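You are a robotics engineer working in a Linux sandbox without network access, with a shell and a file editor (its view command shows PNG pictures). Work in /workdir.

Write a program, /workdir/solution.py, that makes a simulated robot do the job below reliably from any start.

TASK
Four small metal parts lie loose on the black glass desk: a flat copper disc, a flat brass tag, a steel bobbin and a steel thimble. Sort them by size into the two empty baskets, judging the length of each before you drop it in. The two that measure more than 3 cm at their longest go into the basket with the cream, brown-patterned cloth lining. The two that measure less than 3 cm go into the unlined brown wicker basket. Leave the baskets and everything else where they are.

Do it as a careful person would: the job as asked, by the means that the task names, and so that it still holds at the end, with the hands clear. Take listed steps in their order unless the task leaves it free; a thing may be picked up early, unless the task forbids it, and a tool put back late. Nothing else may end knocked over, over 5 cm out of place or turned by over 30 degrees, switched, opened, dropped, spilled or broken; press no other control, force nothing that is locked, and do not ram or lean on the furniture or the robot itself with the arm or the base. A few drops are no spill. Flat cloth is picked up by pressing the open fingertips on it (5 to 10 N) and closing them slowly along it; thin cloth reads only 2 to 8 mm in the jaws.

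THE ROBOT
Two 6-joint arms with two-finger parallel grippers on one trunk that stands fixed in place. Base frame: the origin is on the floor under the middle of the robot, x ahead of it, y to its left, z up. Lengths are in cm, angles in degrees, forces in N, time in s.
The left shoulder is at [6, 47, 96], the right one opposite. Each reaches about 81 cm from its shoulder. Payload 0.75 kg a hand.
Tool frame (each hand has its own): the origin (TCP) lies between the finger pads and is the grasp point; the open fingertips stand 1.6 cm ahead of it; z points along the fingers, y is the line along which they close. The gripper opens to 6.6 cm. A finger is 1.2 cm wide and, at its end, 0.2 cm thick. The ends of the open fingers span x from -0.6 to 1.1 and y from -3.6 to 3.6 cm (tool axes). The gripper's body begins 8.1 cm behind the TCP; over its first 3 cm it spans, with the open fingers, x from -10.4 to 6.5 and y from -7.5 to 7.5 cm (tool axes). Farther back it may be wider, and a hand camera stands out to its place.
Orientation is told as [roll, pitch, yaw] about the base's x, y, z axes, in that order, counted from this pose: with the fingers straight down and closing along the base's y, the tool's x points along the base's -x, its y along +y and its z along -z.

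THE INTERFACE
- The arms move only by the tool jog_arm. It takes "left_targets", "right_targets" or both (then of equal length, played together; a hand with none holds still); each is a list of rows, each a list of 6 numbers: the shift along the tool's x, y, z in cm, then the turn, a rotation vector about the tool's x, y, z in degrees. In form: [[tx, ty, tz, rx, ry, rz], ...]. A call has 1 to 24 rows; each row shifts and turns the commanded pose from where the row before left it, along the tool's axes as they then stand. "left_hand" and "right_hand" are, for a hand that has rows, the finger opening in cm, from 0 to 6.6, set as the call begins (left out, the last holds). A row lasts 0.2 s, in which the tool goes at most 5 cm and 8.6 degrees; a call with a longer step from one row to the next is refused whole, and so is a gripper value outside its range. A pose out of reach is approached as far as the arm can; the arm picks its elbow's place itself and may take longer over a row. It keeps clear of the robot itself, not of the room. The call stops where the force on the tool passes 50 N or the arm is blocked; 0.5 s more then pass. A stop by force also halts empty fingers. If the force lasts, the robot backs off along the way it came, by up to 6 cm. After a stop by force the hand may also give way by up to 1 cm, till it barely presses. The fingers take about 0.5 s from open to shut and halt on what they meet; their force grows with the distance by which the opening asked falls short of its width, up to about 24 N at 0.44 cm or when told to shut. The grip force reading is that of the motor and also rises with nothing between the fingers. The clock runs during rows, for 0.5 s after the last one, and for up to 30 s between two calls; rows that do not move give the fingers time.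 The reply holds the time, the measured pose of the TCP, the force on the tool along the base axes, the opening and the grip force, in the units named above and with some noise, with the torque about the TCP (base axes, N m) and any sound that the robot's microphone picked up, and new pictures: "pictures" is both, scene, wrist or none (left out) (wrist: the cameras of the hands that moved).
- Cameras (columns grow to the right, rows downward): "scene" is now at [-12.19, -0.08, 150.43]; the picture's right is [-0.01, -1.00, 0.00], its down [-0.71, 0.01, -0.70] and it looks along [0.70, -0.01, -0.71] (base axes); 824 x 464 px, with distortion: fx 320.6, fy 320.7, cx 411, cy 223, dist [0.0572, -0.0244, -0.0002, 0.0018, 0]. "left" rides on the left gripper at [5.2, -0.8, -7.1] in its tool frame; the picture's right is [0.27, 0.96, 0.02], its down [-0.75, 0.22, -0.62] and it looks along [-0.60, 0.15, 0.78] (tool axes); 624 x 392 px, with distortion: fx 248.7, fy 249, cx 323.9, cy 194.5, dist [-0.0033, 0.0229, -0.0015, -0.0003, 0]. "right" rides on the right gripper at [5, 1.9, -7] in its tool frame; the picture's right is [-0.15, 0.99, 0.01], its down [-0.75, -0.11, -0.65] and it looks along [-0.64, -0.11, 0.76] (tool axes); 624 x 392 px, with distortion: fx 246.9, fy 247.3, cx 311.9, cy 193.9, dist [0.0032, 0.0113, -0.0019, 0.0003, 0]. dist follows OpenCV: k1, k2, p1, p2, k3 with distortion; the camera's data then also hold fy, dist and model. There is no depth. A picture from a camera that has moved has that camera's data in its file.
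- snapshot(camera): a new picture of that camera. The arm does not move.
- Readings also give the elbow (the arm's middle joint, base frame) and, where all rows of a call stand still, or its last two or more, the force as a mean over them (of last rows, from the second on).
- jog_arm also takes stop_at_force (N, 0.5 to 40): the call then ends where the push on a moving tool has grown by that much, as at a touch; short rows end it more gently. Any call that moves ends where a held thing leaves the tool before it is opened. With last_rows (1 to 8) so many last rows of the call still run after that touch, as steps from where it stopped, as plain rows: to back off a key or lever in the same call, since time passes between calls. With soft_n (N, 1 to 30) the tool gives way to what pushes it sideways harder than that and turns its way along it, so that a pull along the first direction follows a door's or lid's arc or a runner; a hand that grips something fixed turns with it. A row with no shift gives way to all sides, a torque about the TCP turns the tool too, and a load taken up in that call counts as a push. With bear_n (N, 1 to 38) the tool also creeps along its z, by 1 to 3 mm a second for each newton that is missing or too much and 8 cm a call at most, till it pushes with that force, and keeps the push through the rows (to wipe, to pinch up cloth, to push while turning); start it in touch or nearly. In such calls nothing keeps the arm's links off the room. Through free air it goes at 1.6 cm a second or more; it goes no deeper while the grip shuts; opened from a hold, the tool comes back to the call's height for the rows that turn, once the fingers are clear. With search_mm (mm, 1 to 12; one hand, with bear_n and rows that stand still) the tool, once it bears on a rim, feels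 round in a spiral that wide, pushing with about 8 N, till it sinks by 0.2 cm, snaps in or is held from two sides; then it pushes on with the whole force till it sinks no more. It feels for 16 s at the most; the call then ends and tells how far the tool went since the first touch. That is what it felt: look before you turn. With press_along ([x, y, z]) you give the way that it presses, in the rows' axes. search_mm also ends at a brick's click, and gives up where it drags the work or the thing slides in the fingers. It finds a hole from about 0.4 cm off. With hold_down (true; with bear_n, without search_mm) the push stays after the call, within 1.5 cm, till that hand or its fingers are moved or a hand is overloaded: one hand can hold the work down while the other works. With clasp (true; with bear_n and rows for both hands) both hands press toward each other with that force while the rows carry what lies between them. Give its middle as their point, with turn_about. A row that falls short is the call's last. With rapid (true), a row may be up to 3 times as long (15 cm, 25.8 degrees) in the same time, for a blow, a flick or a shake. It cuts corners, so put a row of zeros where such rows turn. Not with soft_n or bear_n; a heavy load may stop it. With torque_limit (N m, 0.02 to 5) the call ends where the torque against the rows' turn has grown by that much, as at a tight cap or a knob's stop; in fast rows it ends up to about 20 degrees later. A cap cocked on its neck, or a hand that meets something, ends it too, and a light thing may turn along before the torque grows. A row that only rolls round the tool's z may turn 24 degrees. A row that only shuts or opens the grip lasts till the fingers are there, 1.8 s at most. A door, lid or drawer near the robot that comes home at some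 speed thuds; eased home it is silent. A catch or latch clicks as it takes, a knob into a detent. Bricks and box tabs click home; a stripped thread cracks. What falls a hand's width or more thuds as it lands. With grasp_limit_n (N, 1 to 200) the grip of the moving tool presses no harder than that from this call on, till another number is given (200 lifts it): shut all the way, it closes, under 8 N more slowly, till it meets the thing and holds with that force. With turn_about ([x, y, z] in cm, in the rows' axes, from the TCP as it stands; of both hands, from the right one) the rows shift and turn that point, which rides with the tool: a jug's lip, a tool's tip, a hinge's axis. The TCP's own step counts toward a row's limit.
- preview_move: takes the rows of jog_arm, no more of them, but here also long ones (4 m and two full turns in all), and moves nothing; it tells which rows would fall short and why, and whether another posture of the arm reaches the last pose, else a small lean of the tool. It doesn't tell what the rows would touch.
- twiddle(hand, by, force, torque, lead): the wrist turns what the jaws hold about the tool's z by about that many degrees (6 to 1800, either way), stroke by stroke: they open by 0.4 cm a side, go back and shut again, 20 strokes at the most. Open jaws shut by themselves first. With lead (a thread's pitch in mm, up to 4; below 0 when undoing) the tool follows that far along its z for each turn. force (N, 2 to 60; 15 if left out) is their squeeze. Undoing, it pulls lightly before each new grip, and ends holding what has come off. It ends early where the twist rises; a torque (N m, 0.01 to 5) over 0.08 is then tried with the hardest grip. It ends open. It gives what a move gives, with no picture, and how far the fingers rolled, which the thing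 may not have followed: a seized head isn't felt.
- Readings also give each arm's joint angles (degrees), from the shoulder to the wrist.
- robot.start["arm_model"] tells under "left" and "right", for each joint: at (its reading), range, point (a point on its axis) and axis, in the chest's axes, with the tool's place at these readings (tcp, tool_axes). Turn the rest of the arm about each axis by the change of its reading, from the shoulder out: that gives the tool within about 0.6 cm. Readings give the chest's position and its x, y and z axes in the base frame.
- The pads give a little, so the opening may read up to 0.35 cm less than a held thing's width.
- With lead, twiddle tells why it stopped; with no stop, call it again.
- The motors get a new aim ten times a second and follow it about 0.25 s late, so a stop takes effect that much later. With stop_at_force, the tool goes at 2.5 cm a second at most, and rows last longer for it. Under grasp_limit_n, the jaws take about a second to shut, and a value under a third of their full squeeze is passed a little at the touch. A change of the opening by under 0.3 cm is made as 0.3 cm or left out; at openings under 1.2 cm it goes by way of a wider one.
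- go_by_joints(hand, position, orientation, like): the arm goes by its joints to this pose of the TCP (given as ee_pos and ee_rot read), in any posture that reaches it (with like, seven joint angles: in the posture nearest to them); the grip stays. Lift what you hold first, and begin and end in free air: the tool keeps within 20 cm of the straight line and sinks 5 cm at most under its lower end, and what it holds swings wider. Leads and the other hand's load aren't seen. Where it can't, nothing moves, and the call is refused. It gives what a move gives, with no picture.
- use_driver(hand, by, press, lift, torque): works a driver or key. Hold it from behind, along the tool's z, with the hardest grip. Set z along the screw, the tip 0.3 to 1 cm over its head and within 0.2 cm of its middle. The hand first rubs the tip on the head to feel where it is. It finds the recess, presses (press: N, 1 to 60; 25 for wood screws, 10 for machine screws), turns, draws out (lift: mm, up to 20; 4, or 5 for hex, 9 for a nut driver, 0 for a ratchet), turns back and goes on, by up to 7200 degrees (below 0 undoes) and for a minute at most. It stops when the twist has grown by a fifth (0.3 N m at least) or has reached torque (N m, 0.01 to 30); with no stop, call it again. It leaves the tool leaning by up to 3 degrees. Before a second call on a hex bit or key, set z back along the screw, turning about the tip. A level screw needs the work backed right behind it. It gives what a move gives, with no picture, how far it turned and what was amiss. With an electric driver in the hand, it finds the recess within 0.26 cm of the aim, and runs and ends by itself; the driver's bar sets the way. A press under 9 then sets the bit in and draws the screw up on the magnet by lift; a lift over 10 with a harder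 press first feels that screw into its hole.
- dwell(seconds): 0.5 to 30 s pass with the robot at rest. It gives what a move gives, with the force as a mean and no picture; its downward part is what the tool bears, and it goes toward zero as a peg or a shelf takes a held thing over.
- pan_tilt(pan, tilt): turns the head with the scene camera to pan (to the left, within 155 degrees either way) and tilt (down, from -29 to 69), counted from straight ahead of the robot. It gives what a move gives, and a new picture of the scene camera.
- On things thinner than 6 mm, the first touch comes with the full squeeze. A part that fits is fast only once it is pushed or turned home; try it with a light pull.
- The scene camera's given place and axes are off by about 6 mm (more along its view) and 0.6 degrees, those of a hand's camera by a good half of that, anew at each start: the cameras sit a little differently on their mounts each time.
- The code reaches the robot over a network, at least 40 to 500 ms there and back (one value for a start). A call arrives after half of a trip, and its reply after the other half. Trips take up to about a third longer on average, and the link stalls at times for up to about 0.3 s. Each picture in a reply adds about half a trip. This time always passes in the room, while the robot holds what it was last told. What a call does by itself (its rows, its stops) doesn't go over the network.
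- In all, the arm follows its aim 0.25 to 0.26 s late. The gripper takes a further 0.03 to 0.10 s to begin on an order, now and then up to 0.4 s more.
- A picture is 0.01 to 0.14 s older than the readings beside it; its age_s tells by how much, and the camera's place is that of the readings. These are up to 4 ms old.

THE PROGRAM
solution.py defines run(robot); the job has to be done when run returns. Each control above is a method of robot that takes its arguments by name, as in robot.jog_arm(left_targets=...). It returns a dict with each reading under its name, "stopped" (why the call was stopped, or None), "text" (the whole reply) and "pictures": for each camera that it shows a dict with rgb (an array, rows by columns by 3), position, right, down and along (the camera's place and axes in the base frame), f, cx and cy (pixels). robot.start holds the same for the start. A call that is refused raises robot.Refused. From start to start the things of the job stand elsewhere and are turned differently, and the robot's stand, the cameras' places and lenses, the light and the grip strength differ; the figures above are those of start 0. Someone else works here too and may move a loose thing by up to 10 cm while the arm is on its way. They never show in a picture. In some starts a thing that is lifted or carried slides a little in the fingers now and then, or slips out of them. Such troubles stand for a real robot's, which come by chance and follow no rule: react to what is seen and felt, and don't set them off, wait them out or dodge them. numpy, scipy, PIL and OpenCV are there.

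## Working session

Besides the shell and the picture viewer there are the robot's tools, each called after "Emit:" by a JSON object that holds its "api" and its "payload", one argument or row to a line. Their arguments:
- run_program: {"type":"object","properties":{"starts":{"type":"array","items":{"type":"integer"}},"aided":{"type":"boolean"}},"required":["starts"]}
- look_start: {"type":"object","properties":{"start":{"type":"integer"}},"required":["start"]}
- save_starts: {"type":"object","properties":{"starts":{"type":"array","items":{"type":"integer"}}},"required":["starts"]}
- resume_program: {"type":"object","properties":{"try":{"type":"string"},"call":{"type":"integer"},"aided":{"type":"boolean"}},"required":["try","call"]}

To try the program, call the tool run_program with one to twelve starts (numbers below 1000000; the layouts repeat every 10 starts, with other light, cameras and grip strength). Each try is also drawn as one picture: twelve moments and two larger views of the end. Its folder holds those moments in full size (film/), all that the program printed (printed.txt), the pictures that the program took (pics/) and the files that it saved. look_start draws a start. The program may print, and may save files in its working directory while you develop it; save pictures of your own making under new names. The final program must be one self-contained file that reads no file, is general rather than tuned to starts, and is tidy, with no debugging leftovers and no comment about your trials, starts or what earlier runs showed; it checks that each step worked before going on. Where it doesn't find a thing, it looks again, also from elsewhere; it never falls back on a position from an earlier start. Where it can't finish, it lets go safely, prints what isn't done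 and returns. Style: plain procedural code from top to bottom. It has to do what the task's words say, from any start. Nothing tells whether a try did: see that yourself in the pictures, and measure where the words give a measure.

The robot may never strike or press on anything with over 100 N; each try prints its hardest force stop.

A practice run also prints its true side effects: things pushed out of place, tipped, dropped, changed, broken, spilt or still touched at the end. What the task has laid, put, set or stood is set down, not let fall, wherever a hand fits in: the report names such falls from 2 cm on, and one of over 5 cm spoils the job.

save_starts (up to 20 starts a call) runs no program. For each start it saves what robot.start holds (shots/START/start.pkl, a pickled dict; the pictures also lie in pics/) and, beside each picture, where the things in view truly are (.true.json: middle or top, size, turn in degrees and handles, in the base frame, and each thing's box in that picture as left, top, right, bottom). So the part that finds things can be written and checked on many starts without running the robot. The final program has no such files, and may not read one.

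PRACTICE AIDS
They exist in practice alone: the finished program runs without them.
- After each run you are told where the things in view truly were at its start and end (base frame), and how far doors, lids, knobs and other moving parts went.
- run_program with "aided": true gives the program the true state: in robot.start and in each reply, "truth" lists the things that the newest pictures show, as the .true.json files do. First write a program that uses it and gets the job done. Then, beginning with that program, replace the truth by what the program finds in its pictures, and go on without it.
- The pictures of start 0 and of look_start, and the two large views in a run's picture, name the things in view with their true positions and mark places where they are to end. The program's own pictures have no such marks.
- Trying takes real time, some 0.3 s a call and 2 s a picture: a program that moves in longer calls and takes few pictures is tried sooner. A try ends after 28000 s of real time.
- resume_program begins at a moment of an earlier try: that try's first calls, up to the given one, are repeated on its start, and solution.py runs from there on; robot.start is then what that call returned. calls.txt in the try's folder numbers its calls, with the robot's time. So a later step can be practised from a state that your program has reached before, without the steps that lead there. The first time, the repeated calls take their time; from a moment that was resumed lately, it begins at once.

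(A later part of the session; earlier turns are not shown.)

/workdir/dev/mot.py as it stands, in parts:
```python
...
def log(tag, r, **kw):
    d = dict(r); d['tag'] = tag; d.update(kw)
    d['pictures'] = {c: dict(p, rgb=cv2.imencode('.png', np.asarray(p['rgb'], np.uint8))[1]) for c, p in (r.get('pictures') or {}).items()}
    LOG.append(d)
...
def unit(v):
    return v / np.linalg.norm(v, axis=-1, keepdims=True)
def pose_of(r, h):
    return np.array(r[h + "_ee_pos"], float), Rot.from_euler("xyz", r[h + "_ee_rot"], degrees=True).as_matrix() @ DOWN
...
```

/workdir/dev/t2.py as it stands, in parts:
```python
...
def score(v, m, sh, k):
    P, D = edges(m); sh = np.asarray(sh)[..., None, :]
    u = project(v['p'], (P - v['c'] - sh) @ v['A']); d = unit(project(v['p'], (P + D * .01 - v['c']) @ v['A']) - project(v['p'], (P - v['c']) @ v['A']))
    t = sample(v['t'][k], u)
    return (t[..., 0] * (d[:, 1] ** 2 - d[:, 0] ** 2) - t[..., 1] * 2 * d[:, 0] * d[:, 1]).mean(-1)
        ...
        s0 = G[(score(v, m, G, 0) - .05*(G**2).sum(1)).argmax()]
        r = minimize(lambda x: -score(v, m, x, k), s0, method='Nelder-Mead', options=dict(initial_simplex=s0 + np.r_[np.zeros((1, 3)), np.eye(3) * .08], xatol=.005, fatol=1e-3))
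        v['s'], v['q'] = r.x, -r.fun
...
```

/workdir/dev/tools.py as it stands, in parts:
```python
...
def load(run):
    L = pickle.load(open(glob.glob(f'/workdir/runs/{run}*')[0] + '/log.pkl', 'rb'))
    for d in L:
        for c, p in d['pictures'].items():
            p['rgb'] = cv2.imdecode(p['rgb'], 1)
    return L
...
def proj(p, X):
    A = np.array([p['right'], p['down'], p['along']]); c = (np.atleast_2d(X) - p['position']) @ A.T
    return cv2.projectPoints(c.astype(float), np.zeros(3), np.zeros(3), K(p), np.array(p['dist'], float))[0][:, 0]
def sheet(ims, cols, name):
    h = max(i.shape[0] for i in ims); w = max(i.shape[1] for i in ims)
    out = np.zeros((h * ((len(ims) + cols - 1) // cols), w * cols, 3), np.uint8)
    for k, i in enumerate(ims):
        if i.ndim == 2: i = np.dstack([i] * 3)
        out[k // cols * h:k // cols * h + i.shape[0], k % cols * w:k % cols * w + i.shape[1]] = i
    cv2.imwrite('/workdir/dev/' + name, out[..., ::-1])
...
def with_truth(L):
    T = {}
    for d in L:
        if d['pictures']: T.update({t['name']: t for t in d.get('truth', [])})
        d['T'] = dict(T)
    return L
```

View /workdir/dev/a.png

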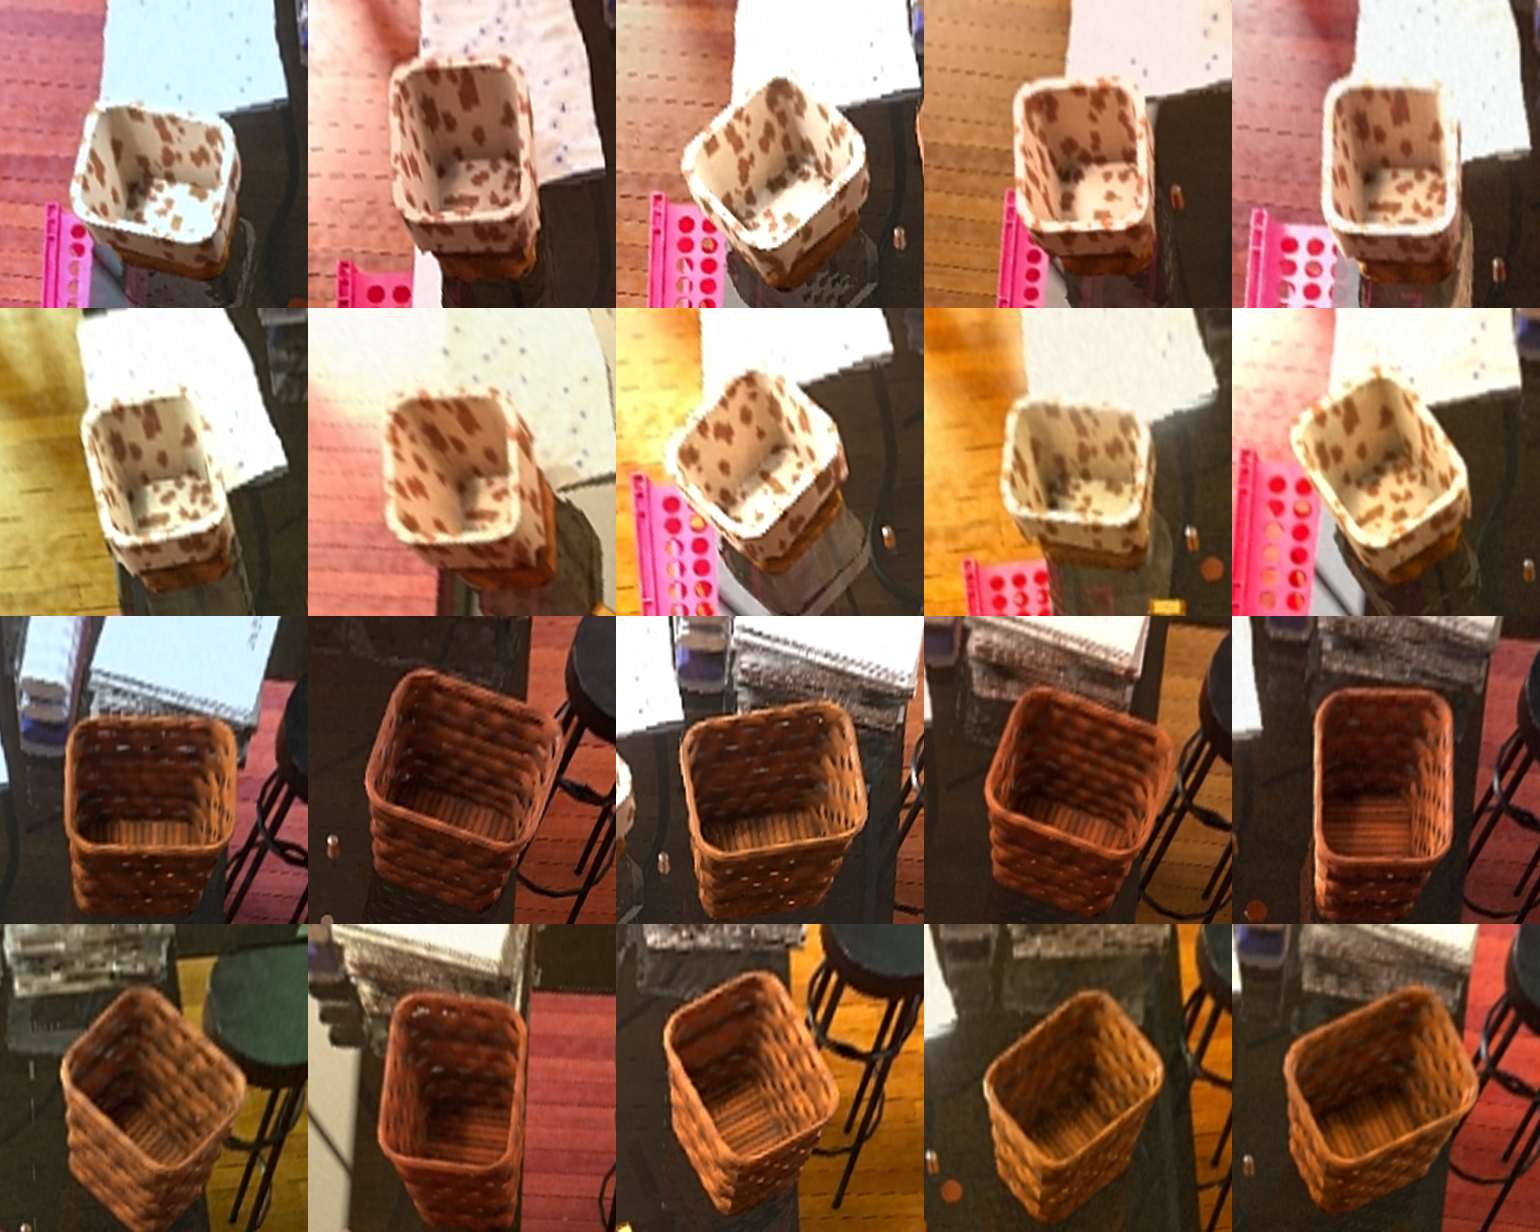

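```bash
cd /workdir/dev; cat > vis.py <<'EOF'
from scipy.ndimage import map_coordinates, binary_fill_holes
from scipy.optimize import minimize, least_squares

def view_of(picture):
    return dict(picture, rgb=np.asarray(picture["rgb"], np.uint8), position=np.array(picture["position"], float),
                axes=np.array([picture["right"], picture["down"], picture["along"]], float).T)

def project(view, points):
    c = (points - view["position"]) @ view["axes"]
    depth = np.maximum(c[..., 2], 0.45 * np.linalg.norm(c, axis=-1))
    x, y = c[..., 0] / depth, c[..., 1] / depth
    k1, k2, p1, p2, k3 = view["dist"]
    r = np.minimum(x * x + y * y, 3.0)
    gain = 1 + r * (k1 + r * (k2 + r * k3))
    uv = np.stack([view["cx"] + view["f"] * (x * gain + 2 * p1 * x * y + p2 * (r + 2 * x * x)),
                   view["cy"] + view["fy"] * (y * gain + p1 * (r + 2 * y * y) + 2 * p2 * x * y)], -1)
    return np.where((c[..., 2] < depth)[..., None], -1000.0, uv)

def sample(image, uv):
    flat = uv.reshape(-1, uv.shape[-2], 2).astype(np.float32)
    return cv2.remap(image, flat, None, cv2.INTER_LINEAR).reshape(uv.shape[:-1] + image.shape[2:])

def polish(score, start, steps):
    simplex = np.vstack([start, start + np.diag(steps)])
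    best = minimize(lambda x: -score(x), start, method="Nelder-Mead", options=dict(initial_simplex=simplex, xatol=0.003, fatol=1e-3))
    return best.x, -best.fun

def edge_directions(rgb, blur):
    image = cv2.GaussianBlur(np.sqrt(rgb.astype(np.float32) + 4), (0, 0), blur)
    gx, gy = cv2.Sobel(image, -1, 1, 0) * blur / 8, cv2.Sobel(image, -1, 0, 1) * blur / 8
    peak = cv2.dilate((gx * gx + gy * gy).sum(-1), np.ones((int(4 * blur + 1),) * 2, np.uint8)) + 0.01
    return np.dstack([(gy * gy - gx * gx).sum(-1) / peak, -2 * (gx * gy).sum(-1) / peak])

FINGER_EDGES = np.array([[[0.79, 3.27, 1.6], [-0.1, 3.27, 1.6]], [[-0.1, 3.27, 1.6], [-1.82, 3.76, -3.0]], [[0.79, 3.43, 1.6], [1.56, 3.72, -2.0]]])

def calibrate_mount(hand, replies):
    p, R = pose_of(replies[0], hand)
    view = view_of(replies[0]["pictures"][hand])
    view.update(position=R.T @ (view["position"] - p), axes=R.T @ view["axes"])
    edges = np.vstack([FINGER_EDGES, FINGER_EDGES * [1, -1, 1]])
    points = np.linspace(edges[:, 0], edges[:, 1], 12)
    along = unit(project(view, points[2:]) - project(view, points[:-2])).reshape(-1, 2)
    wanted = np.c_[along[:, 0] ** 2 - along[:, 1] ** 2, 2 * along[:, 0] * along[:, 1]]
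    points = points[1:-1].reshape(-1, 3)
    coarse, fine = (np.mean([edge_directions(np.asarray(r["pictures"][hand]["rgb"]), blur) for r in replies], 0) for blur in (2.5, 1.2))
    def fit(shift, image=fine):
        return (sample(image, project(view, points - shift[..., None, :])) * wanted).sum(-1).mean(-1)
    shifts = np.mgrid[-0.9:0.91:0.1, -0.9:0.91:0.1, -1.8:1.81:0.2].reshape(3, -1).T @ view["axes"].T
    shift, quality = polish(fit, shifts[fit(shifts, coarse).argmax()], [0.08] * 3)
    return view["position"] + shift, view["axes"], shift, quality

def plan_grid(low, high, z, scale):
    x, y = np.meshgrid(np.arange(low[0], high[0], 1 / scale), np.arange(low[1], high[1], 1 / scale))
    return np.dstack([x, y, np.full_like(x, z)])

def disc(size):
    size = int(size) | 1
    return cv2.getStructuringElement(cv2.MORPH_ELLIPSE, (size, size))

def outlines(view, centre, z, half=14.0, scale=12, dbg=None):
    low = np.asarray(centre[:2]) - half
    uv = project(view, plan_grid(low, low + 2 * half, z, scale))
    image = np.log(sample(cv2.GaussianBlur(view["rgb"].astype(np.float32), (0, 0), 0.7), uv) + 12)
    image = cv2.GaussianBlur(image, (0, 0), 0.8)
    slope = np.sqrt((cv2.Sobel(image, -1, 1, 0) ** 2 + cv2.Sobel(image, -1, 0, 1) ** 2).sum(-1)) / 8
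    if dbg is not None: dbg.append((np.exp(image) - 12, slope, low, scale))
    found = []
    for level in (0.035, 0.05, 0.07, 0.1, 0.14):
        closed = cv2.morphologyEx(binary_fill_holes(slope > level).astype(np.uint8), cv2.MORPH_OPEN, disc(1.0 * scale))
        for contour in cv2.findContours(closed, cv2.RETR_EXTERNAL, cv2.CHAIN_APPROX_NONE)[0]:
            area = cv2.contourArea(contour)
            if not 1.8 < area / scale ** 2 < 28 or area < 0.93 * cv2.contourArea(cv2.convexHull(contour)):
                continue
            rim = contour[:, 0].astype(float)
            middle = rim.mean(0)
            if any(np.linalg.norm(low + middle / scale - f["xy"]) < 1.2 for f in found):
                continue
            inward = rim[:, None] + unit(middle - rim)[:, None] * np.arange(0, 4.1, 0.25)[:, None]
            strength = sample(slope, inward)
            rim = inward[np.arange(len(rim)), np.c_[np.diff(strength) < 0, np.ones(len(rim))].argmax(1)]
            rim = (low + rim / scale).astype(np.float32)
            xy, sides, angle = cv2.minAreaRect(rim)
            found.append(dict(xy=np.array(xy), length=max(sides), width=min(sides), yaw=np.radians(angle + 90 * (sides[1] > sides[0])), level=level,
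                              fill=cv2.contourArea(cv2.convexHull(rim)) / (sides[0] * sides[1]), edge=np.percentile(strength.max(1), 20), rim=rim))
    return found
EOF
cat > t3.py <<'EOF'
from tools import *
exec(open('mot.py').read()); exec(open('vis.py').read())
OBS=[]
for s in range(20,30):
  L=with_truth(load('005_start%d'%s))
  for h in ('left','right'):
    V=[d for d in L if d['tag']=='view' and d['hand']==h]
    if not V: continue
    c,A,sh,q=calibrate_mount(h,[L[0]]); c,A,sh2,q2=calibrate_mount(h,V[:6])
    out=[]
    for d in V:
      p,R=pose_of(d,h); v=view_of(d['pictures'][h]); v.update(position=p+R@c,axes=R@A)
      for n,t in d['T'].items():
        if 'basket' in n or 'cloth' in n: continue
        z=t['foot_top_z'][1] if n!='thimble' else t['foot_top_z'][0]+.3
        X=np.r_[t['centre'][:2],z]
        ang=np.degrees(np.arccos(unit(v['position']-X)[2]))
        if ang>(10 if n=='thimble' else 25 if 'bobbin' in n else 55): continue
        F=[f for f in outlines(v,X,z,7) if np.linalg.norm(f['xy']-X[:2])<2.8 and abs(f['length']/t['size'][0]-1)<.2]
        if n==d['part'] and d['k']<2: out.append('%s %s'%(n[:2],'%.2f/%.2f e%.2f'%(F[0]['length'],F[0]['width'],F[0]['edge']) if F else 'MISS'))
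        if len(F)==1: OBS.append(dict(s=s,h=h,n=n,X=X,ray=R.T@unit(np.r_[F[0]['xy'],z]-v['position']),c=c,p=p,R=R,q=d[h+'_joint angles'],model=L[0]['arm_model'][h],t=d['time_s'],F=d[h+'_force']))
    print(s,h,(sh-sh2).round(2),'%.2f'%q,' | '.join(out))
pickle.dump(OBS,open('obs.pkl','wb')); print(len(OBS))
EOF
time python3 t3.py
```

```text
Traceback (most recent call last):
  File "/workdir/dev/t3.py", line 15, in <module>
    z=t['foot_top_z'][1] if n!='thimble' else t['foot_top_z'][0]+.3
      ~^^^^^^^^^^^^^^
KeyError: 'foot_top_z'

real	0m1.136s
user	0m1.091s
sys	0m0.155s
```

```bash
cd /workdir/dev; sed -i "s/if 'basket' in n or 'cloth' in n: continue/if n not in ('thimble','steel bobbin','copper disc','brass fob'): continue/" t3.py; time python3 t3.py; python3 -c "
from tools import *
L=with_truth(load('005_start20'))
print({k:str(v)[:200] for k,v in L[-1]['T'].items() if 'foot_top_z' not in v})
print([(d['time_s'],d['T']['wicker basket']['centre'][0]) for d in L])"
```

```text
20 left [0.02 0.02 0.05] 0.74 co 3.78/3.73 e0.13 | co 3.87/3.65 e0.15 | br 6.13/3.41 e0.16 | br 6.10/3.47 e0.19 | st 2.16/2.14 e0.24 | st 2.19/2.12 e0.27 | th MISS | th 2.26/2.10 e0.19
20 right [ 0.02 -0.01 -0.04] 0.76 st 2.17/2.09 e0.27 | st 2.15/2.14 e0.30
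21 left [-0.05 -0.04  0.05] 0.72 co 4.08/3.86 e0.17 | co MISS | br MISS | br MISS | st 2.39/2.18 e0.42 | st 2.17/2.15 e0.46 | th MISS | th 2.40/2.00 e0.19
22 left [ 0.   -0.02  0.01] 0.79 co 4.10/3.72 e0.17 | co 3.74/3.66 e0.18 | br 6.19/3.08 e0.21 | br 6.13/3.03 e0.26 | st 2.18/2.16 e0.41 | st 2.17/2.15 e0.42 | th 2.04/1.93 e0.25 | th 2.11/1.96 e0.23
22 right [-0.01  0.   -0.04] 0.81 br 6.02/3.07 e0.22 | br 6.21/2.98 e0.24 | st 2.09/2.09 e0.44 | st 2.11/2.06 e0.46
23 left [ 0.03  0.02 -0.01] 0.72 co 3.76/3.67 e0.23 | co 3.66/3.60 e0.25 | br 6.10/3.25 e0.24 | br 6.07/2.73 e0.28 | st 2.09/2.09 e0.38 | st 2.17/2.14 e0.39 | th 1.93/1.89 e0.23 | th 2.13/1.89 e0.20
24 left [-0.03 -0.02  0.03] 0.70 co 3.59/3.54 e0.18 | co 3.51/3.48 e0.22 | br 6.08/3.16 e0.18 | br 6.42/3.15 e0.18 | st 2.19/2.18 e0.49 | st MISS | th 2.43/2.01 e0.18 | th 2.09/1.94 e0.20
24 right [-0.   -0.07 -0.01] 0.77 st 2.14/2.12 e0.43 | st 2.09/2.09 e0.47
25 left [-0.01 -0.01 -0.02] 0.76 co MISS | co 3.92/3.81 e0.21 | br 6.01/2.71 e0.22 | br 6.23/3.11 e0.25 | st 2.26/2.13 e0.45 | st 2.10/2.10 e0.48 | th MISS | th 2.12/1.87 e0.24
25 right [ 0.   -0.02 -0.02] 0.78 st MISS | st 2.17/2.15 e0.45
26 left [ 0.   -0.02 -0.02] 0.77 co 3.67/3.67 e0.21 | co 3.66/3.64 e0.22 | br 6.11/3.17 e0.21 | br 6.08/3.39 e0.23 | st 2.40/2.15 e0.41 | st 2.18/2.09 e0.45 | th 2.18/1.73 e0.26 | th 2.02/1.79 e0.21
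27 left [-0.   -0.02 -0.01] 0.80 co 3.67/3.59 e0.22 | co 3.67/3.60 e0.24 | br 6.11/2.77 e0.22 | br 6.09/2.99 e0.24 | st MISS | st 2.19/2.16 e0.46 | th 1.78/1.70 e0.30 | th 1.97/1.74 e0.26
27 right [-0.    0.01 -0.04] 0.79 br 6.14/2.92 e0.18 | br 6.06/3.05 e0.20 | st 2.20/2.16 e0.39 | st MISS
28 left [ 0.01 -0.04  0.04] 0.77 co 3.85/3.77 e0.19 | co 3.87/3.78 e0.20 | br MISS | br MISS | st 2.22/2.19 e0.49 | st 2.26/2.21 e0.50 | th MISS | th 2.16/1.86 e0.26
28 right [-0.03 -0.01 -0.01] 0.67 st 2.17/2.17 e0.52 | st 2.41/2.23 e0.53
29 left [ 0.01  0.03 -0.  ] 0.85 co 3.90/3.78 e0.24 | co 3.79/3.71 e0.25 | br 6.14/3.09 e0.25 | br 6.13/2.97 e0.27 | st MISS | st MISS | th 1.80/1.69 e0.20 | th 1.98/1.71 e0.21
29 right [0.01 0.06 0.02] 0.83 co 3.61/3.53 e0.23 | co 3.60/3.50 e0.24 | st 2.14/2.11 e0.48 | st 2.12/1.81 e0.41
201
{'fabric bag': "{'name': 'fabric bag', 'centre': [96.8, 1.8, 82.8], 'corners': [[108.4, -4.2, 80.7], [109.6, 2.5, 82.8], [85.1, 7.6, 84.9], [83.9, 0.4, 80.7]], 'top_z': 87.6}"}
real	0m8.669s
user	0m8.458s
sys	0m0.367s
Traceback (most recent call last):
  File "<string>", line 5, in <module>
    print([(d['time_s'],d['T']['wicker basket']['centre'][0]) for d in L])
            ~^^^^^^^^^^
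KeyError: 'time_s'
```

```bash
cd /workdir/dev; python3 - <<'EOF'
s=open('vis.py').read()
s=s[:s.index('def outlines')]+'''def outlines(view, centre, z, half=14.0, scale=16):
    low = np.asarray(centre[:2]) - half
    uv = project(view, plan_grid(low, low + 2 * half, z, scale))
    bright = np.log(cv2.GaussianBlur(sample(view["rgb"].max(-1).astype(np.float32), uv), (0, 0), 1.0) + 10)
    found = []
    for level in np.arange(3.3, 5.55, 0.06):
        for contour in cv2.findContours((bright > level).astype(np.uint8), cv2.RETR_LIST, cv2.CHAIN_APPROX_NONE)[0]:
            area = -cv2.contourArea(contour, oriented=True) / scale ** 2
            if not 1.4 < area < 24 or area < 0.85 * cv2.contourArea(cv2.convexHull(contour)) / scale ** 2:
                continue
            rim = contour[:, 0].astype(np.float32)
            outward = unit(rim - rim.mean(0)) * 0.15 * scale
            step = np.percentile(sample(bright, rim - outward) - sample(bright, rim + outward), 25)
            xy, sides, angle = cv2.minAreaRect((low + rim / scale).astype(np.float32))
            if step > 0.18 and min(sides) > 1.0 and max(sides) < 7.5:
                found.append(dict(xy=np.array(xy), length=max(sides), width=min(sides), yaw=np.radians(angle + 90 * (sides[1] > sides[0])),
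                                  fill=area / (sides[0] * sides[1]), edge=step, rank=step * area ** 0.75, rim=low + rim / scale))
    kept = []
    for f in sorted(found, key=lambda f: -f["rank"]):
        if all(np.linalg.norm(f["xy"] - k["xy"]) > 1.6 for k in kept):
            kept.append(f)
    return kept
'''
open('vis.py','w').write(s)
EOF
time python3 t3.py | cut -c28-; cat > t4.py <<'EOF'
from tools import *
from scipy.optimize import least_squares
O=pickle.load(open('obs.pkl','rb'))
def jac(o):
    m=o['model']; dq=np.radians(np.array(o['q'])-m['at']); P=np.array(m['point'])+[0,0,96]; A=np.array(m['axis'],float)
    for i in range(7):
        R=Rot.from_rotvec(A[i]*dq[i]).as_matrix(); P[i+1:]=(P[i+1:]-P[i])@R.T+P[i]; A[i+1:]=A[i+1:]@R.T
    k=[0,1,3,4,5,6]
    return A[k].T,np.cross(A[k],o['p']-P[k]).T
for o in O: o['J']=jac(o)
def res(o,w,t,m):
    R=Rot.from_rotvec(w).as_matrix()@o['R']; c=o['p']+t+R@Rot.from_rotvec(m).apply(o['c']); d=R@Rot.from_rotvec(m).apply(o['ray'])
    return (c+d*(o['X'][2]-c[2])/d[2]-o['X'])[:2]
r=np.radians; Z=np.zeros(3)
M={'none':(lambda o,x:res(o,Z,Z,Z),[1]),
 'world':(lambda o,x:res(o,r(x[:3]),Z,r(x[3:6])),[3]*3+[.4]*3),
 'tool':(lambda o,x:res(o,Z,Z,r(x[:3])),[3]*3),
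 'both':(lambda o,x:res(o,r(x[:3]),Z,r(x[3:6])),[3]*6),
 'both+t':(lambda o,x:res(o,r(x[:3]),x[6:],r(x[3:6])),[3]*6+[.4,.4,.15]),
 'joint':(lambda o,x:res(o,o['J'][0]@r(x[:6]),o['J'][1]@r(x[:6]),r(x[6:])),[1,1,1,3,3,3]+[.4]*3),
 'jointrot':(lambda o,x:res(o,o['J'][0]@r(x[:6]),Z,r(x[6:])),[2]*6+[.4]*3)}
np.set_printoptions(linewidth=200,suppress=True,precision=1)
for s in range(20,30):
  for h in ('left','right'):
    Q=[o for o in O if o['s']==s and o['h']==h]
    if len(Q)<8: continue
    out=[];xs={}
    for n,(f,sg) in M.items():
        x=least_squares(lambda x:np.r_[np.concatenate([f(o,x) for o in Q])/.1,x/sg],np.zeros(len(sg)),loss='soft_l1').x
        e=np.linalg.norm([f(o,x) for o in Q],axis=1); out.append('%s %.2f/%.2f'%(n,np.median(e),e.max())); xs[n]=x
    print(s,h,len(Q),' '.join(out)); print('      ',xs['both+t'],xs['joint'])
EOF
python3 t4.py
```

```text
74 co 3.80/3.76 e0.41 | co 3.76/3.62 e0.47 | br 6.18/2.94 e0.38 | br 6.09/2.89 e0.40 | st 2.12/2.12 e0.49 | st 2.25/2.19 e0.53 | th 2.21/2.21 e0.52 | th 2.31/2.19 e0.51
] 0.76 st 2.12/2.12 e0.52 | st 2.12/2.12 e0.52
 0.72 co 3.69/3.62 e0.60 | co 3.62/3.56 e0.63 | br 6.10/2.60 e0.49 | br 6.09/2.56 e0.50 | st 2.19/2.13 e0.73 | st 2.19/2.13 e0.75 | th 2.04/2.01 e0.61 | th 2.31/2.12 e0.53
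 0.79 co 3.71/3.71 e0.57 | co 3.82/3.67 e0.56 | br 6.22/2.89 e0.51 | br 6.17/2.84 e0.58 | st 2.25/2.12 e0.76 | st 2.19/2.19 e0.74 | th 2.12/2.06 e0.65 | th 2.19/2.12 e0.62
] 0.81 br 6.00/2.80 e0.47 | br 5.93/2.71 e0.55 | st 2.06/2.06 e0.86 | st 2.12/2.06 e0.82
 0.72 co 3.69/3.62 e0.66 | co 3.62/3.56 e0.67 | br 5.97/2.76 e0.51 | br 6.15/2.75 e0.52 | st 2.12/2.12 e0.72 | st 2.12/2.06 e0.70 | th 2.03/1.94 e0.63 | th 2.19/2.00 e0.58
 0.70 co 3.71/3.67 e0.41 | co 3.71/3.62 e0.47 | br 6.14/2.83 e0.42 | br 6.12/2.69 e0.44 | st 2.25/2.19 e0.91 | st 2.19/2.19 e0.93 | th 2.08/1.99 e0.55 | th 2.08/1.99 e0.56
] 0.77 st 2.19/2.12 e0.84 | st 2.19/2.12 e0.84
 0.76 co 3.69/3.62 e0.61 | co 3.66/3.63 e0.66 | br 6.09/2.73 e0.52 | br 6.06/2.73 e0.53 | st 2.18/2.15 e0.82 | st 2.12/2.12 e0.84 | th 1.94/1.94 e0.63 | th 2.06/2.00 e0.61
] 0.78 st 2.19/2.19 e0.79 | st 2.12/2.12 e0.82
 0.77 co 3.69/3.62 e0.64 | co 3.67/3.62 e0.67 | br 6.12/2.77 e0.45 | br 6.09/2.71 e0.46 | st 2.19/2.19 e0.66 | st 2.13/2.12 e0.73 | th 1.81/1.81 e0.67 | th 1.99/1.99 e0.56
 0.80 co 3.69/3.62 e0.65 | co 3.69/3.56 e0.69 | br 6.15/2.79 e0.51 | br 6.11/2.77 e0.53 | st 2.19/2.19 e0.80 | st 2.17/2.17 e0.78 | th 1.94/1.90 e0.69 | th 1.99/1.94 e0.64
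] 0.79 br 5.16/2.49 e0.38 | br 5.12/2.54 e0.36 | st 2.19/2.12 e0.71 | st 2.19/2.19 e0.70
 0.77 co 3.75/3.69 e0.64 | co 3.75/3.69 e0.66 | br 6.27/2.76 e0.49 | br 6.30/2.77 e0.52 | st 2.25/2.19 e0.84 | st 2.25/2.25 e0.82 | th 2.00/1.94 e0.66 | th 2.25/1.99 e0.63
] 0.67 st 2.25/2.25 e0.87 | st 2.25/2.25 e0.85
 0.85 co 3.76/3.71 e0.72 | co 3.75/3.75 e0.73 | br 6.14/2.77 e0.50 | br 6.13/2.79 e0.56 | st 2.25/2.19 e0.93 | st 2.25/2.19 e0.89 | th 1.88/1.88 e0.59 | th 1.94/1.94 e0.57
.83 co 3.58/3.49 e0.67 | co MISS | st 2.12/2.12 e0.90 | st 1.95/1.71 e0.68

20 left 22 none 0.55/1.08 world 0.08/0.27 tool 0.13/0.98 both 0.07/0.28 both+t 0.07/0.28 joint 0.05/0.12 jointrot 0.08/0.24
       [ 0.5  0.7  1.  -0.3 -0.3  0.1 -0.   0.3  0.1] [-0.3 -0.5  0.2  0.3  0.8  0.5 -0.1 -0.2 -0. ]
20 right 8 none 0.92/2.60 world 0.20/0.88 tool 0.72/3.19 both 0.20/0.88 both+t 0.05/0.76 joint 0.08/0.62 jointrot 0.21/0.87
       [ 2.3  1.9  1.  -0.1 -0.  -0.4  0.1 -0.1  0.4] [-0.5 -0.8 -0.   2.1  0.1 -1.9  0.2 -0.1 -0. ]
21 left 18 none 0.67/0.94 world 0.15/0.28 tool 0.21/1.01 both 0.13/0.28 both+t 0.10/0.18 joint 0.06/0.13 jointrot 0.11/0.25
       [-1.7  2.5  3.  -0.4 -0.5  1.9  0.2  0.5  0.1] [-0.8 -0.4  0.2  1.7  0.8 -0.1 -0.3 -0.5  0. ]
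22 left 22 none 0.76/2.51 world 0.25/0.84 tool 0.33/3.86 both 0.23/0.90 both+t 0.20/0.88 joint 0.11/0.83 jointrot 0.12/0.73
       [ 2.8 -0.2 -2.4 -0.   0.  -1.9  0.3 -0.   0.1] [ 0.7 -0.  -0.5 -2.6  1.   0.6 -0.1 -0.1 -0. ]
22 right 9 none 0.84/1.66 world 0.15/0.35 tool 0.54/2.06 both 0.10/0.23 both+t 0.05/0.16 joint 0.05/0.10 jointrot 0.11/0.22
       [ 4.1  3.1 -3.6 -0.2 -0.2 -3.8  0.1 -0.2  0.3] [-0.7 -0.6 -0.2  2.9  0.2 -1.6 -0.2 -0.  -0. ]
23 left 13 none 0.34/1.13 world 0.13/0.28 tool 0.14/0.47 both 0.13/0.26 both+t 0.11/0.25 joint 0.07/0.29 jointrot 0.09/0.34
       [ 1.9  0.6 -1.8  0.  -0.1 -0.7  0.2 -0.2  0. ] [ 0.5 -0.2 -0.3 -1.3  0.7 -0.2  0.1  0.   0. ]
24 left 14 none 0.48/1.06 world 0.08/0.23 tool 0.17/0.98 both 0.07/0.16 both+t 0.05/0.17 joint 0.05/0.10 jointrot 0.05/0.12
       [ 0.3 -1.4 -0.8 -0.1 -0.3  1.8 -0.1 -0.1  0.1] [ 0.2 -0.4  0.4 -0.8 -0.6 -2.1 -0.  -0.2  0. ]
25 left 17 none 0.55/1.10 world 0.11/0.69 tool 0.21/0.75 both 0.11/0.68 both+t 0.10/0.56 joint 0.06/0.53 jointrot 0.10/0.83
       [-1.2  0.9  1.2 -0.2 -0.3  0.2 -0.1  0.   0.3] [-0.3 -0.4 -0.2  1.3  0.7  0.3 -0.3 -0.1 -0. ]
26 left 15 none 0.43/1.05 world 0.12/0.50 tool 0.25/1.07 both 0.11/0.50 both+t 0.08/0.49 joint 0.07/0.25 jointrot 0.10/0.35
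       [-0.7  1.  -0.7 -0.2 -0.   0.4 -0.   0.1  0.3] [ 0.1 -0.4 -0.1  0.1  0.9 -1.2 -0.1  0.1  0. ]
27 left 18 none 0.69/0.89 world 0.17/0.87 tool 0.23/0.84 both 0.17/0.86 both+t 0.08/0.69 joint 0.08/0.81 jointrot 0.16/0.86
       [-0.7 -0.6 -0.2 -0.2 -0.2  1.1  0.   0.6  0.1] [-0.3 -0.2  0.2 -0.3  0.3 -1.  -0.1 -0.2  0. ]
27 right 9 none 0.31/0.41 world 0.14/0.28 tool 0.18/0.46 both 0.13/0.26 both+t 0.14/0.26 joint 0.11/0.24 jointrot 0.13/0.27
       [-0.8 -1.4  1.4 -0.2 -0.3  0.8 -0.   0.1  0. ] [ 0.6  0.1 -0.3 -1.4  0.   0.2 -0.3 -0.3  0. ]
28 left 21 none 0.99/2.42 world 0.22/0.95 tool 0.35/2.98 both 0.23/0.92 both+t 0.20/0.89 joint 0.14/0.78 jointrot 0.20/0.73
       [ 4.3 -0.3 -3.7  0.3 -0.1 -4.7 -0.2  0.1 -0. ] [ 0.6  0.4 -1.  -2.4  2.3  2.   0.1  0.1 -0. ]
29 left 17 none 1.31/2.09 world 0.13/0.57 tool 0.25/1.72 both 0.16/0.49 both+t 0.11/0.37 joint 0.09/0.18 jointrot 0.15/0.37
       [ 0.2  1.1 -0.   0.1 -0.7  3.3  0.2  0.8  0. ] [-0.5 -0.  -0.1  0.2  1.4 -3.7  0.  -0.7  0. ]
real	0m10.385s
user	0m10.205s
sys	0m0.363s
```

```bash
cd /workdir/dev; cat > head.py <<'EOF'
BASKETS = {"lined": dict(half=np.array([10.6, 9.1]), height=8.6, corner=4.3, rim=1.5),
           "wicker": dict(half=np.array([12.1, 9.6]), height=11.6, corner=4.0, rim=1.3)}

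def turn2(angle):
    return np.array([[np.cos(angle), np.sin(angle)], [-np.sin(angle), np.cos(angle)]])

def rim_line(kind, yaw, size, count):
    shape = BASKETS[kind]
    angles = (np.arange(count) + 0.5) * 2 * np.pi / count
    around = np.c_[np.cos(angles), np.sin(angles)]
    around = around / np.abs(around).max(1, keepdims=True) * shape["half"]
    core = np.clip(around, shape["corner"] - shape["half"], shape["half"] - shape["corner"])
    normals = unit(around - core)
    return size * (core + normals * (shape["corner"] - shape["rim"] / 2)) @ turn2(yaw), normals @ turn2(yaw)

def rim_likeness(inner, top, outer):
    return np.tanh((top - inner).mean(-1) / 0.25) * (1 + np.tanh(np.abs(top - outer).mean(-1) / 0.3)) / 2

def find_basket(view, kind, desk, low, high):
    height = BASKETS[kind]["height"]
    image = view["rgb"].astype(np.float32)
    grid = plan_grid(low, high, desk + height, 2)
    plan = sample(cv2.GaussianBlur(image, (0, 0), 0.8), project(view, grid))
    inside = cv2.blur(plan, (25, 25))
    pale = inside[..., 2] + inside[..., 1] > 1.15 * inside[..., 0] + 10
    plausible = (inside[..., 0] > 1.1 * inside[..., 2]) & (pale if kind == "lined" else ~pale)
    plan = np.log(plan + 10)
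    pixels = plan_grid((0, 0), plan.shape[1::-1], 0, 1)[..., :2]
    steps = [3.0 * turn2(a)[0] for a in np.arange(16) * np.pi / 8]
    likeness = [np.pad(rim_likeness(sample(plan, pixels - s), plan, sample(plan, pixels + s)), 40) for s in steps]
    rows, columns = plausible.shape
    guesses = []
    for size in (0.9, 0.95, 1.0, 1.05, 1.1):
        for yaw in np.radians(np.arange(0, 180, 6)):
            points, normals = rim_line(kind, yaw, size, 40)
            facing = np.round(np.arctan2(normals[:, 1], normals[:, 0]) * 8 / np.pi).astype(int) % 16
            votes = plausible * sum(likeness[k][j:j + rows, i:i + columns] for k, (i, j) in zip(facing, np.round(2 * points + 40).astype(int)))
            guesses.append((votes.max(), *grid.reshape(-1, 3)[votes.argmax(), :2], yaw, size))
    def fit(x):
        points, normals = rim_line(kind, x[2], x[3], 120)
        lines = x[:2] + points + normals * np.array([-1.2, 0, 1.2])[:, None, None]
        lines = np.dstack([lines, np.full((3, 120), desk + height * x[3] - 0.3)])
        return rim_likeness(*np.log(sample(image, project(view, lines)) + 10)).mean()
    x, quality = max((polish(fit, np.array(g[1:]), [0.3, 0.3, 0.03, 0.02]) for g in sorted(guesses)[-3:]), key=lambda f: f[1])
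    return dict(kind=kind, xy=x[:2], yaw=x[2], size=x[3], quality=quality, inside=sample(inside, (x[None, :2] - low) * 2)[0],
                second=max([g[0] / 40 for g in guesses if np.linalg.norm(g[1:3] - x[:2]) > 3 or abs(np.sin(g[3] - x[2])) > .3] + [0]), first=max(guesses)[0] / 40)

def rim_distance(basket, xy):
    shape = BASKETS[basket["kind"]]
    q = np.abs((xy - basket["xy"]) @ turn2(basket["yaw"]).T) - (shape["half"] - shape["corner"]) * basket["size"]
    u, v = q[..., 0], q[..., 1]
    return np.hypot(np.maximum(u, 0), np.maximum(v, 0)) + np.minimum(np.maximum(u, v), 0) - shape["corner"] * basket["size"]

def spots(view, desk, baskets, low, high, dbg=None):
    scale = 4
    grid = plan_grid(low, high, desk, scale)
    plan = sample(view["rgb"].astype(np.float32), project(view, grid))
    free = np.ones(grid.shape[:2], bool)
    for b in baskets:
        for share in np.linspace(0, 1, 5):
            lifted = grid + (view["position"] - grid) * share * BASKETS[b["kind"]]["height"] * b["size"] / (view["position"][2] - desk)
            free &= rim_distance(b, lifted[..., :2]) > 0.3 - 2.0 * (1 - share)
    image = np.log(cv2.GaussianBlur(plan, (0, 0), 0.4 * scale) + 15)
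    pixels = plan_grid((0, 0), plan.shape[1::-1], 0, 1)[..., :2]
    ring = np.array([sample(image, pixels + 3.4 * scale * turn2(a)[0]) for a in np.arange(16) * np.pi / 8])
    contrast = np.linalg.norm(image - ring, axis=-1)
    score = np.partition(contrast, 1, axis=0)[1] * free
    peaks = (score == cv2.dilate(score, disc(5 * scale))) & (score > 0.2)
    out = []
    for j, i in zip(*np.nonzero(peaks)):
        around = ring[:, j, i]
        calm = np.median(np.linalg.norm(around - np.roll(around, 1, 0), axis=1))
        ground = np.exp(np.median(around, 0)) - 15
        out.append(dict(xy=grid[j, i, :2], score=score[j, i], calm=calm, ground=ground, colour=np.exp(image[j, i]) - 15))
    if dbg is not None: dbg += [plan, free]
    return out
EOF
cat > t5.py <<'EOF'
from tools import *
for f in ('mot','vis','head'): exec(open(f+'.py').read())
np.set_printoptions(linewidth=200,suppress=True,precision=1)
ims=[]
for s in range(20,30):
  L=with_truth(load('005_start%d'%s)); d=L[4]; T=d['T']; v=view_of(d['pictures']['scene']); desk=T['thimble']['foot_top_z'][0]
  B=[]; t0=time.time(); o=''
  for k in BASKETS:
    b=find_basket(v,k,desk,np.array([25,-95]),[100,95]); t=T[k+' basket']; B.append(b)
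    o+='%s %s yaw %.0f s %.3f q %.2f %.2f/%.2f %s  '%(k,b['xy']-t['centre'][:2],(np.degrees(b['yaw'])-t['yaw']+(k=='lined')*90)%180-90,b['size']/(max(t['size'])/2/BASKETS[k]['half'][0]),b['quality'],b['first'],b['second'],b['inside'].astype(int))
  print(s,o,'%.1fs'%(time.time()-t0))
  m=(B[0]['xy']+B[1]['xy'])/2; low=np.array([20,m[1]-50]); dbg=[]
  S=spots(v,desk,B,low,[90,m[1]+50],dbg); im=dbg[0].astype(np.uint8).copy(); im[~dbg[1]]//=2
  tr=[];fa=[]
  for c in sorted(S,key=lambda c:-c['score']):
    e,n=min((np.linalg.norm(c['xy']-T[n]['centre'][:2]-(B[0]['xy']-T['lined basket']['centre'][:2])),n) for n in ('thimble','steel bobbin','copper disc','brass fob'))
    cv2.circle(im,tuple(((c['xy']-low)*4).astype(int)),int(3+c['score']*6),(0,255,0) if e<2.5 else (0,255,255),1)
    if e<2.5: tr.append('%s %.2f %.2f %s'%(n[:2],c['score'],c['calm'],c['ground'].astype(int)))
  print('    ',' | '.join(tr)); ims.append(im.transpose(1,0,2)[::-1,::-1])
sheet(ims,4,'a.png')
EOF
python3 t5.py
```

```text
20 lined [-2.3  0. ] yaw 2 s 1.035 q 0.58 0.58/0.53 [169 143 121]  wicker [-1.8  0.7] yaw 0 s 1.018 q 0.86 0.84/0.61 [62 28 17]   0.4s
     br 1.55 0.16 [45 33 29] | th 1.33 0.07 [45 36 28] | st 1.04 0.06 [35 32 27] | co 0.77 0.05 [40 36 29]
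21 lined [ 11.8 -49.2] yaw -21 s 0.943 q 0.44 0.48/0.47 [65 48 39]  wicker [ 1.5 -0.1] yaw -1 s 1.035 q 0.87 0.75/0.74 [63 25 12]   0.4s
     br 0.79 0.11 [106  42  21] | th 0.41 0.09 [85 37 23] | st 0.41 0.19 [104  46  27] | co 0.34 0.21 [100  40  22]
22 lined [1.5 2.7] yaw -5 s 0.842 q 0.51 0.46/0.46 [194 146 110]  wicker [-1.3 -0.4] yaw -1 s 1.012 q 0.86 0.81/0.63 [66 31 16]   0.4s
     co 0.57 0.15 [77 52 47]
23 lined [-24.5  -1.1] yaw -5 s 1.085 q 0.52 0.52/0.45 [129 100  89]  wicker [-0.1 -0.2] yaw 0 s 1.015 q 0.85 0.81/0.62 [69 26  9]   0.4s
     th 1.27 0.04 [42 30 22]
24 lined [-15.9   4.7] yaw -89 s 0.825 q 0.52 0.54/0.51 [168 118 116]  wicker [-0.6  0.5] yaw -0 s 1.003 q 0.94 0.84/0.62 [69 26 12]   0.4s
     br 1.98 0.29 [130  19  23]
25 lined [-0.1  0.9] yaw 2 s 0.992 q 0.68 0.68/0.48 [160 129  92]  wicker [-0.1  0.1] yaw 2 s 1.020 q 0.87 0.71/0.49 [86 47 21]   0.4s
     br 1.79 0.14 [71 53 29] | st 1.49 0.06 [41 35 20] | th 1.39 0.07 [50 40 24] | co 0.76 0.05 [48 40 24]
26 lined [  5.8 -80.7] yaw 24 s 1.005 q 0.39 0.45/0.45 [42 36 24]  wicker [-0.4  1.5] yaw 1 s 1.018 q 0.91 0.78/0.56 [64 25 11]   0.4s
     co 0.74 0.07 [108  42  34] | co 0.62 0.12 [108  41  32] | br 0.21 0.09 [174  76  61]
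27 lined [1.9 2.7] yaw 1 s 1.032 q 0.44 0.47/0.45 [205 153 106]  wicker [1.6 2.8] yaw 0 s 1.023 q 0.87 0.80/0.53 [107  53  22]   0.4s
     br 2.21 0.11 [56 41 27] | th 1.38 0.10 [60 45 33] | st 1.06 0.05 [50 37 28] | co 0.61 0.06 [55 45 33]
28 lined [0.3 0.5] yaw 2 s 1.030 q 0.72 0.65/0.51 [174 131  80]  wicker [-0.1  0.9] yaw 0 s 1.022 q 0.87 0.83/0.54 [79 37  7]   0.4s
     st 1.48 0.05 [50 38 19] | th 1.45 0.09 [61 47 27] | br 1.31 0.13 [89 58 27] | co 0.83 0.04 [56 43 23]
29 lined [ 13.3 -29. ] yaw 76 s 1.046 q 0.45 0.49/0.49 [78 62 47]  wicker [0.3 0.8] yaw 0 s 1.021 q 0.86 0.75/0.56 [67 29  6]   0.4s
     co 0.29 0.12 [55 34 16]
```

View /workdir/dev/a.png

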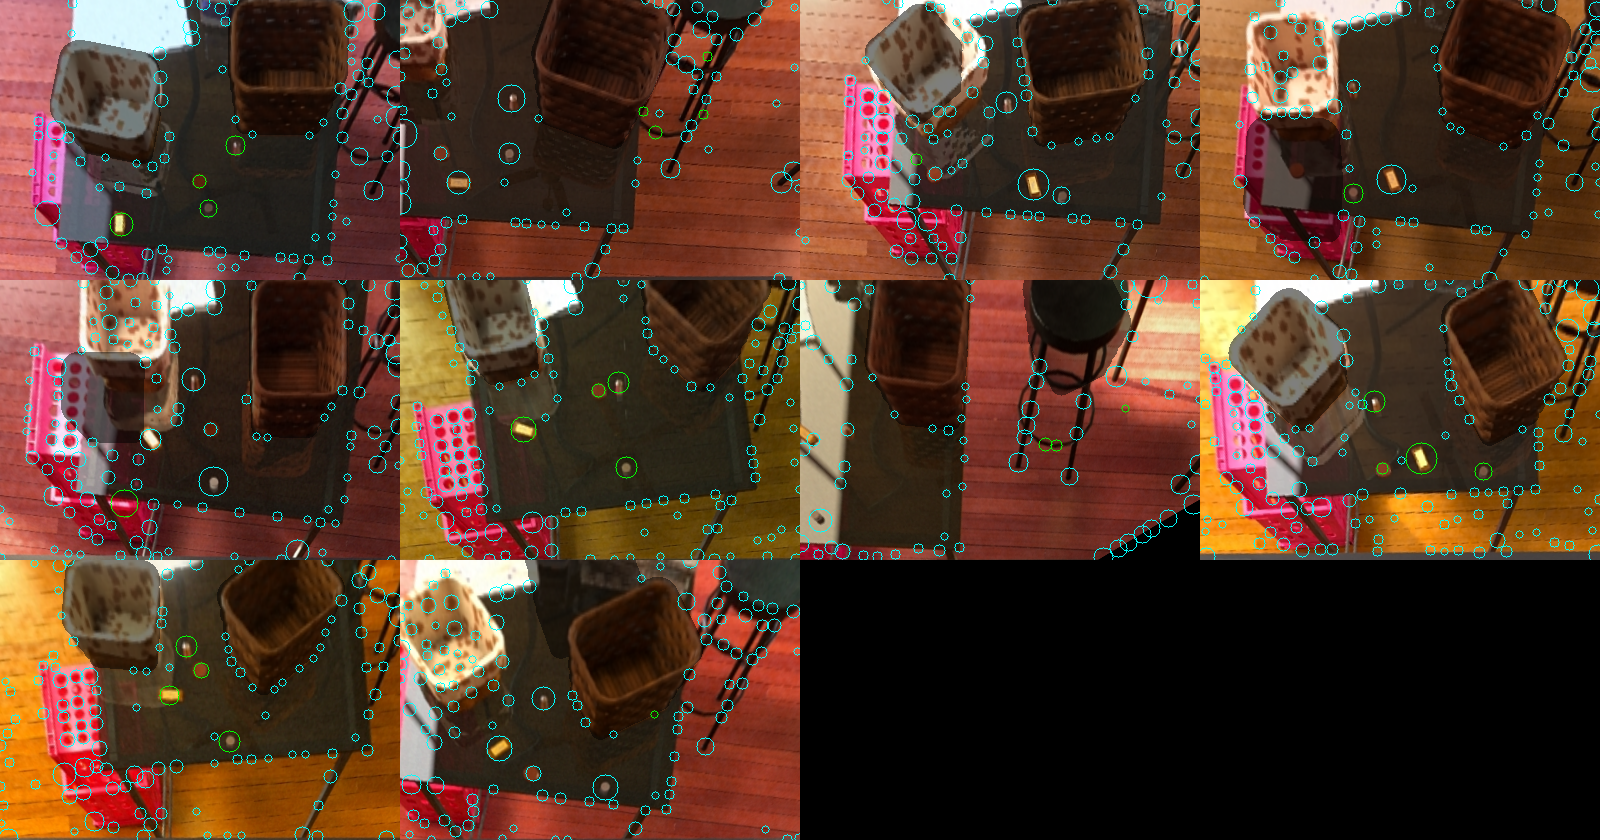

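```bash
cd /workdir/dev; python3 - <<'EOF'
s=open('head.py').read()
s=s.replace('''np.tanh((top - inner).mean(-1) / 0.25) * (1 + np.tanh(np.abs(top - outer).mean(-1) / 0.3)) / 2''','''np.tanh((top - inner).mean(-1) / 1.0) * (2 + np.tanh(np.abs(top - outer).mean(-1) / 1.2)) / 3''')
s=s.replace('''    pale = inside[..., 2] + inside[..., 1] > 1.15 * inside[..., 0] + 10
    plausible = (inside[..., 0] > 1.1 * inside[..., 2]) & (pale if kind == "lined" else ~pale)
    plan = np.log(plan + 10)
''','''    red, green, blue = np.moveaxis(plan, -1, 0)
    material = (red > 90) & (red > green - 10) & (green > blue - 10) & (blue > 0.22 * red) if kind == "lined" else (red > 1.25 * green) & (red > 1.6 * blue)
    plausible = np.minimum(cv2.blur(material.astype(np.float32), (27, 27)) / 0.7, 1)
    plan = np.sqrt(plan)
''')
s=s.replace('np.log(sample(image, project(view, lines)) + 10)','np.sqrt(sample(image, project(view, lines)))')
s=s.replace('inside=sample(inside, (x[None, :2] - low) * 2)[0]','inside=np.r_[sample(inside, (x[None, :2] - low) * 2)[0], 100*sample(cv2.blur(material.astype(np.float32), (27, 27)), (x[None, :2] - low) * 2)]')
s=s.replace('''    score = np.partition(contrast, 1, axis=0)[1] * free
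    peaks = (score == cv2.dilate(score, disc(5 * scale))) & (score > 0.2)
''','''    smooth = np.exp(image) - 15
    ground = cv2.medianBlur(smooth.round().astype(np.uint8), 8 * scale + 1).astype(np.float32)
    glass = np.ptp(ground, axis=-1) < 28 + 0.2 * ground.max(-1)
    score = np.minimum(np.partition(contrast, 1, axis=0)[1], np.linalg.norm(image - np.log(ground + 15), axis=-1)) * free * np.where(glass, 1, 0.3)
    score = cv2.GaussianBlur(score, (0, 0), 0.4 * scale)
    peaks = (score == cv2.dilate(score, disc(5 * scale))) & (score > 0.25)
''')
open('head.py','w').write(s)
EOF
python3 t5.py
```

```text
20 lined [-0.   3.9] yaw -88 s 0.864 q 0.75 0.72/0.72 [169 140 117  95]  wicker [-1.8  0.7] yaw 0 s 1.017 q 0.93 0.91/0.70 [62 28 17 99]   0.4s
     
21 lined [2.  0.4] yaw 3 s 1.040 q 0.87 0.85/0.82 [134  86  65  94]  wicker [14.5 43.7] yaw -68 s 0.918 q 0.82 0.82/0.79 [131  82  61  98]   0.4s
     th 1.44 0.03 [49 33 24] | br 1.32 0.10 [51 36 26] | st 1.26 0.02 [47 33 25] | co 0.68 0.05 [53 35 28]
22 lined [1.4 2.7] yaw -4 s 0.842 q 0.68 0.65/0.65 [194 146 110  99]  wicker [-1.2 -0.4] yaw -1 s 1.012 q 0.91 0.88/0.70 [ 65  30  16 100]   0.4s
     
23 lined [4.3 0.4] yaw 90 s 0.880 q 0.83 0.81/0.72 [169 106  72  97]  wicker [-0.1 -0.2] yaw 0 s 1.015 q 0.91 0.88/0.69 [ 69  26   9 100]   0.4s
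     
24 lined [-0.1 -0.3] yaw 2 s 0.992 q 0.92 0.94/0.77 [164 110  79  98]  wicker [-0.6  0.5] yaw -0 s 1.003 q 0.96 0.87/0.80 [ 69  26  12 100]   0.4s
     st 2.00 0.06 [35 25 18] | th 1.09 0.08 [45 31 20] | co 0.72 0.03 [42 27 18] | br 0.70 0.10 [48 28 20]
25 lined [-0.3  0.6] yaw 4 s 1.005 q 0.83 0.85/0.66 [160 129  92  99]  wicker [-0.1  0.1] yaw 2 s 1.019 q 0.93 0.81/0.55 [ 86  47  21 100]   0.4s
     br 1.60 0.13 [71 52 29] | st 1.32 0.06 [40 35 21] | th 1.07 0.10 [47 40 25] | co 0.71 0.05 [48 40 24]
26 lined [-0.2  2.1] yaw 2 s 1.002 q 0.81 0.85/0.75 [173 111  70  96]  wicker [-0.4  1.4] yaw 1 s 1.016 q 0.96 0.84/0.74 [ 64  25  11 100]   0.4s
     st 1.15 0.01 [183 166 134] | co 0.32 0.10 [198 173 140] | th 0.27 0.06 [57 39 20]
27 lined [4.5 5.5] yaw -3 s 0.864 q 0.68 0.68/0.65 [210 157 108 100]  wicker [1.6 2.8] yaw -0 s 1.022 q 0.93 0.88/0.59 [107  53  22 100]   0.4s
     
28 lined [0.2 0.5] yaw 3 s 1.027 q 0.88 0.81/0.61 [174 131  80  98]  wicker [-0.   0.9] yaw 1 s 1.020 q 0.90 0.88/0.58 [ 79  37   7 100]   0.4s
     st 1.33 0.05 [50 38 19] | th 1.17 0.09 [61 47 27] | co 0.78 0.04 [56 43 23] | br 0.50 0.06 [56 44 24]
29 lined [0.7 0.8] yaw -2 s 1.037 q 0.76 0.82/0.82 [174 124  74  96]  wicker [0.4 0.8] yaw 0 s 1.021 q 0.91 0.79/0.72 [ 67  29   6 100]   0.4s
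     st 1.53 0.09 [39 31 20] | br 1.52 0.13 [51 39 22] | th 1.20 0.06 [48 37 22] | co 0.93 0.03 [41 33 22]
```

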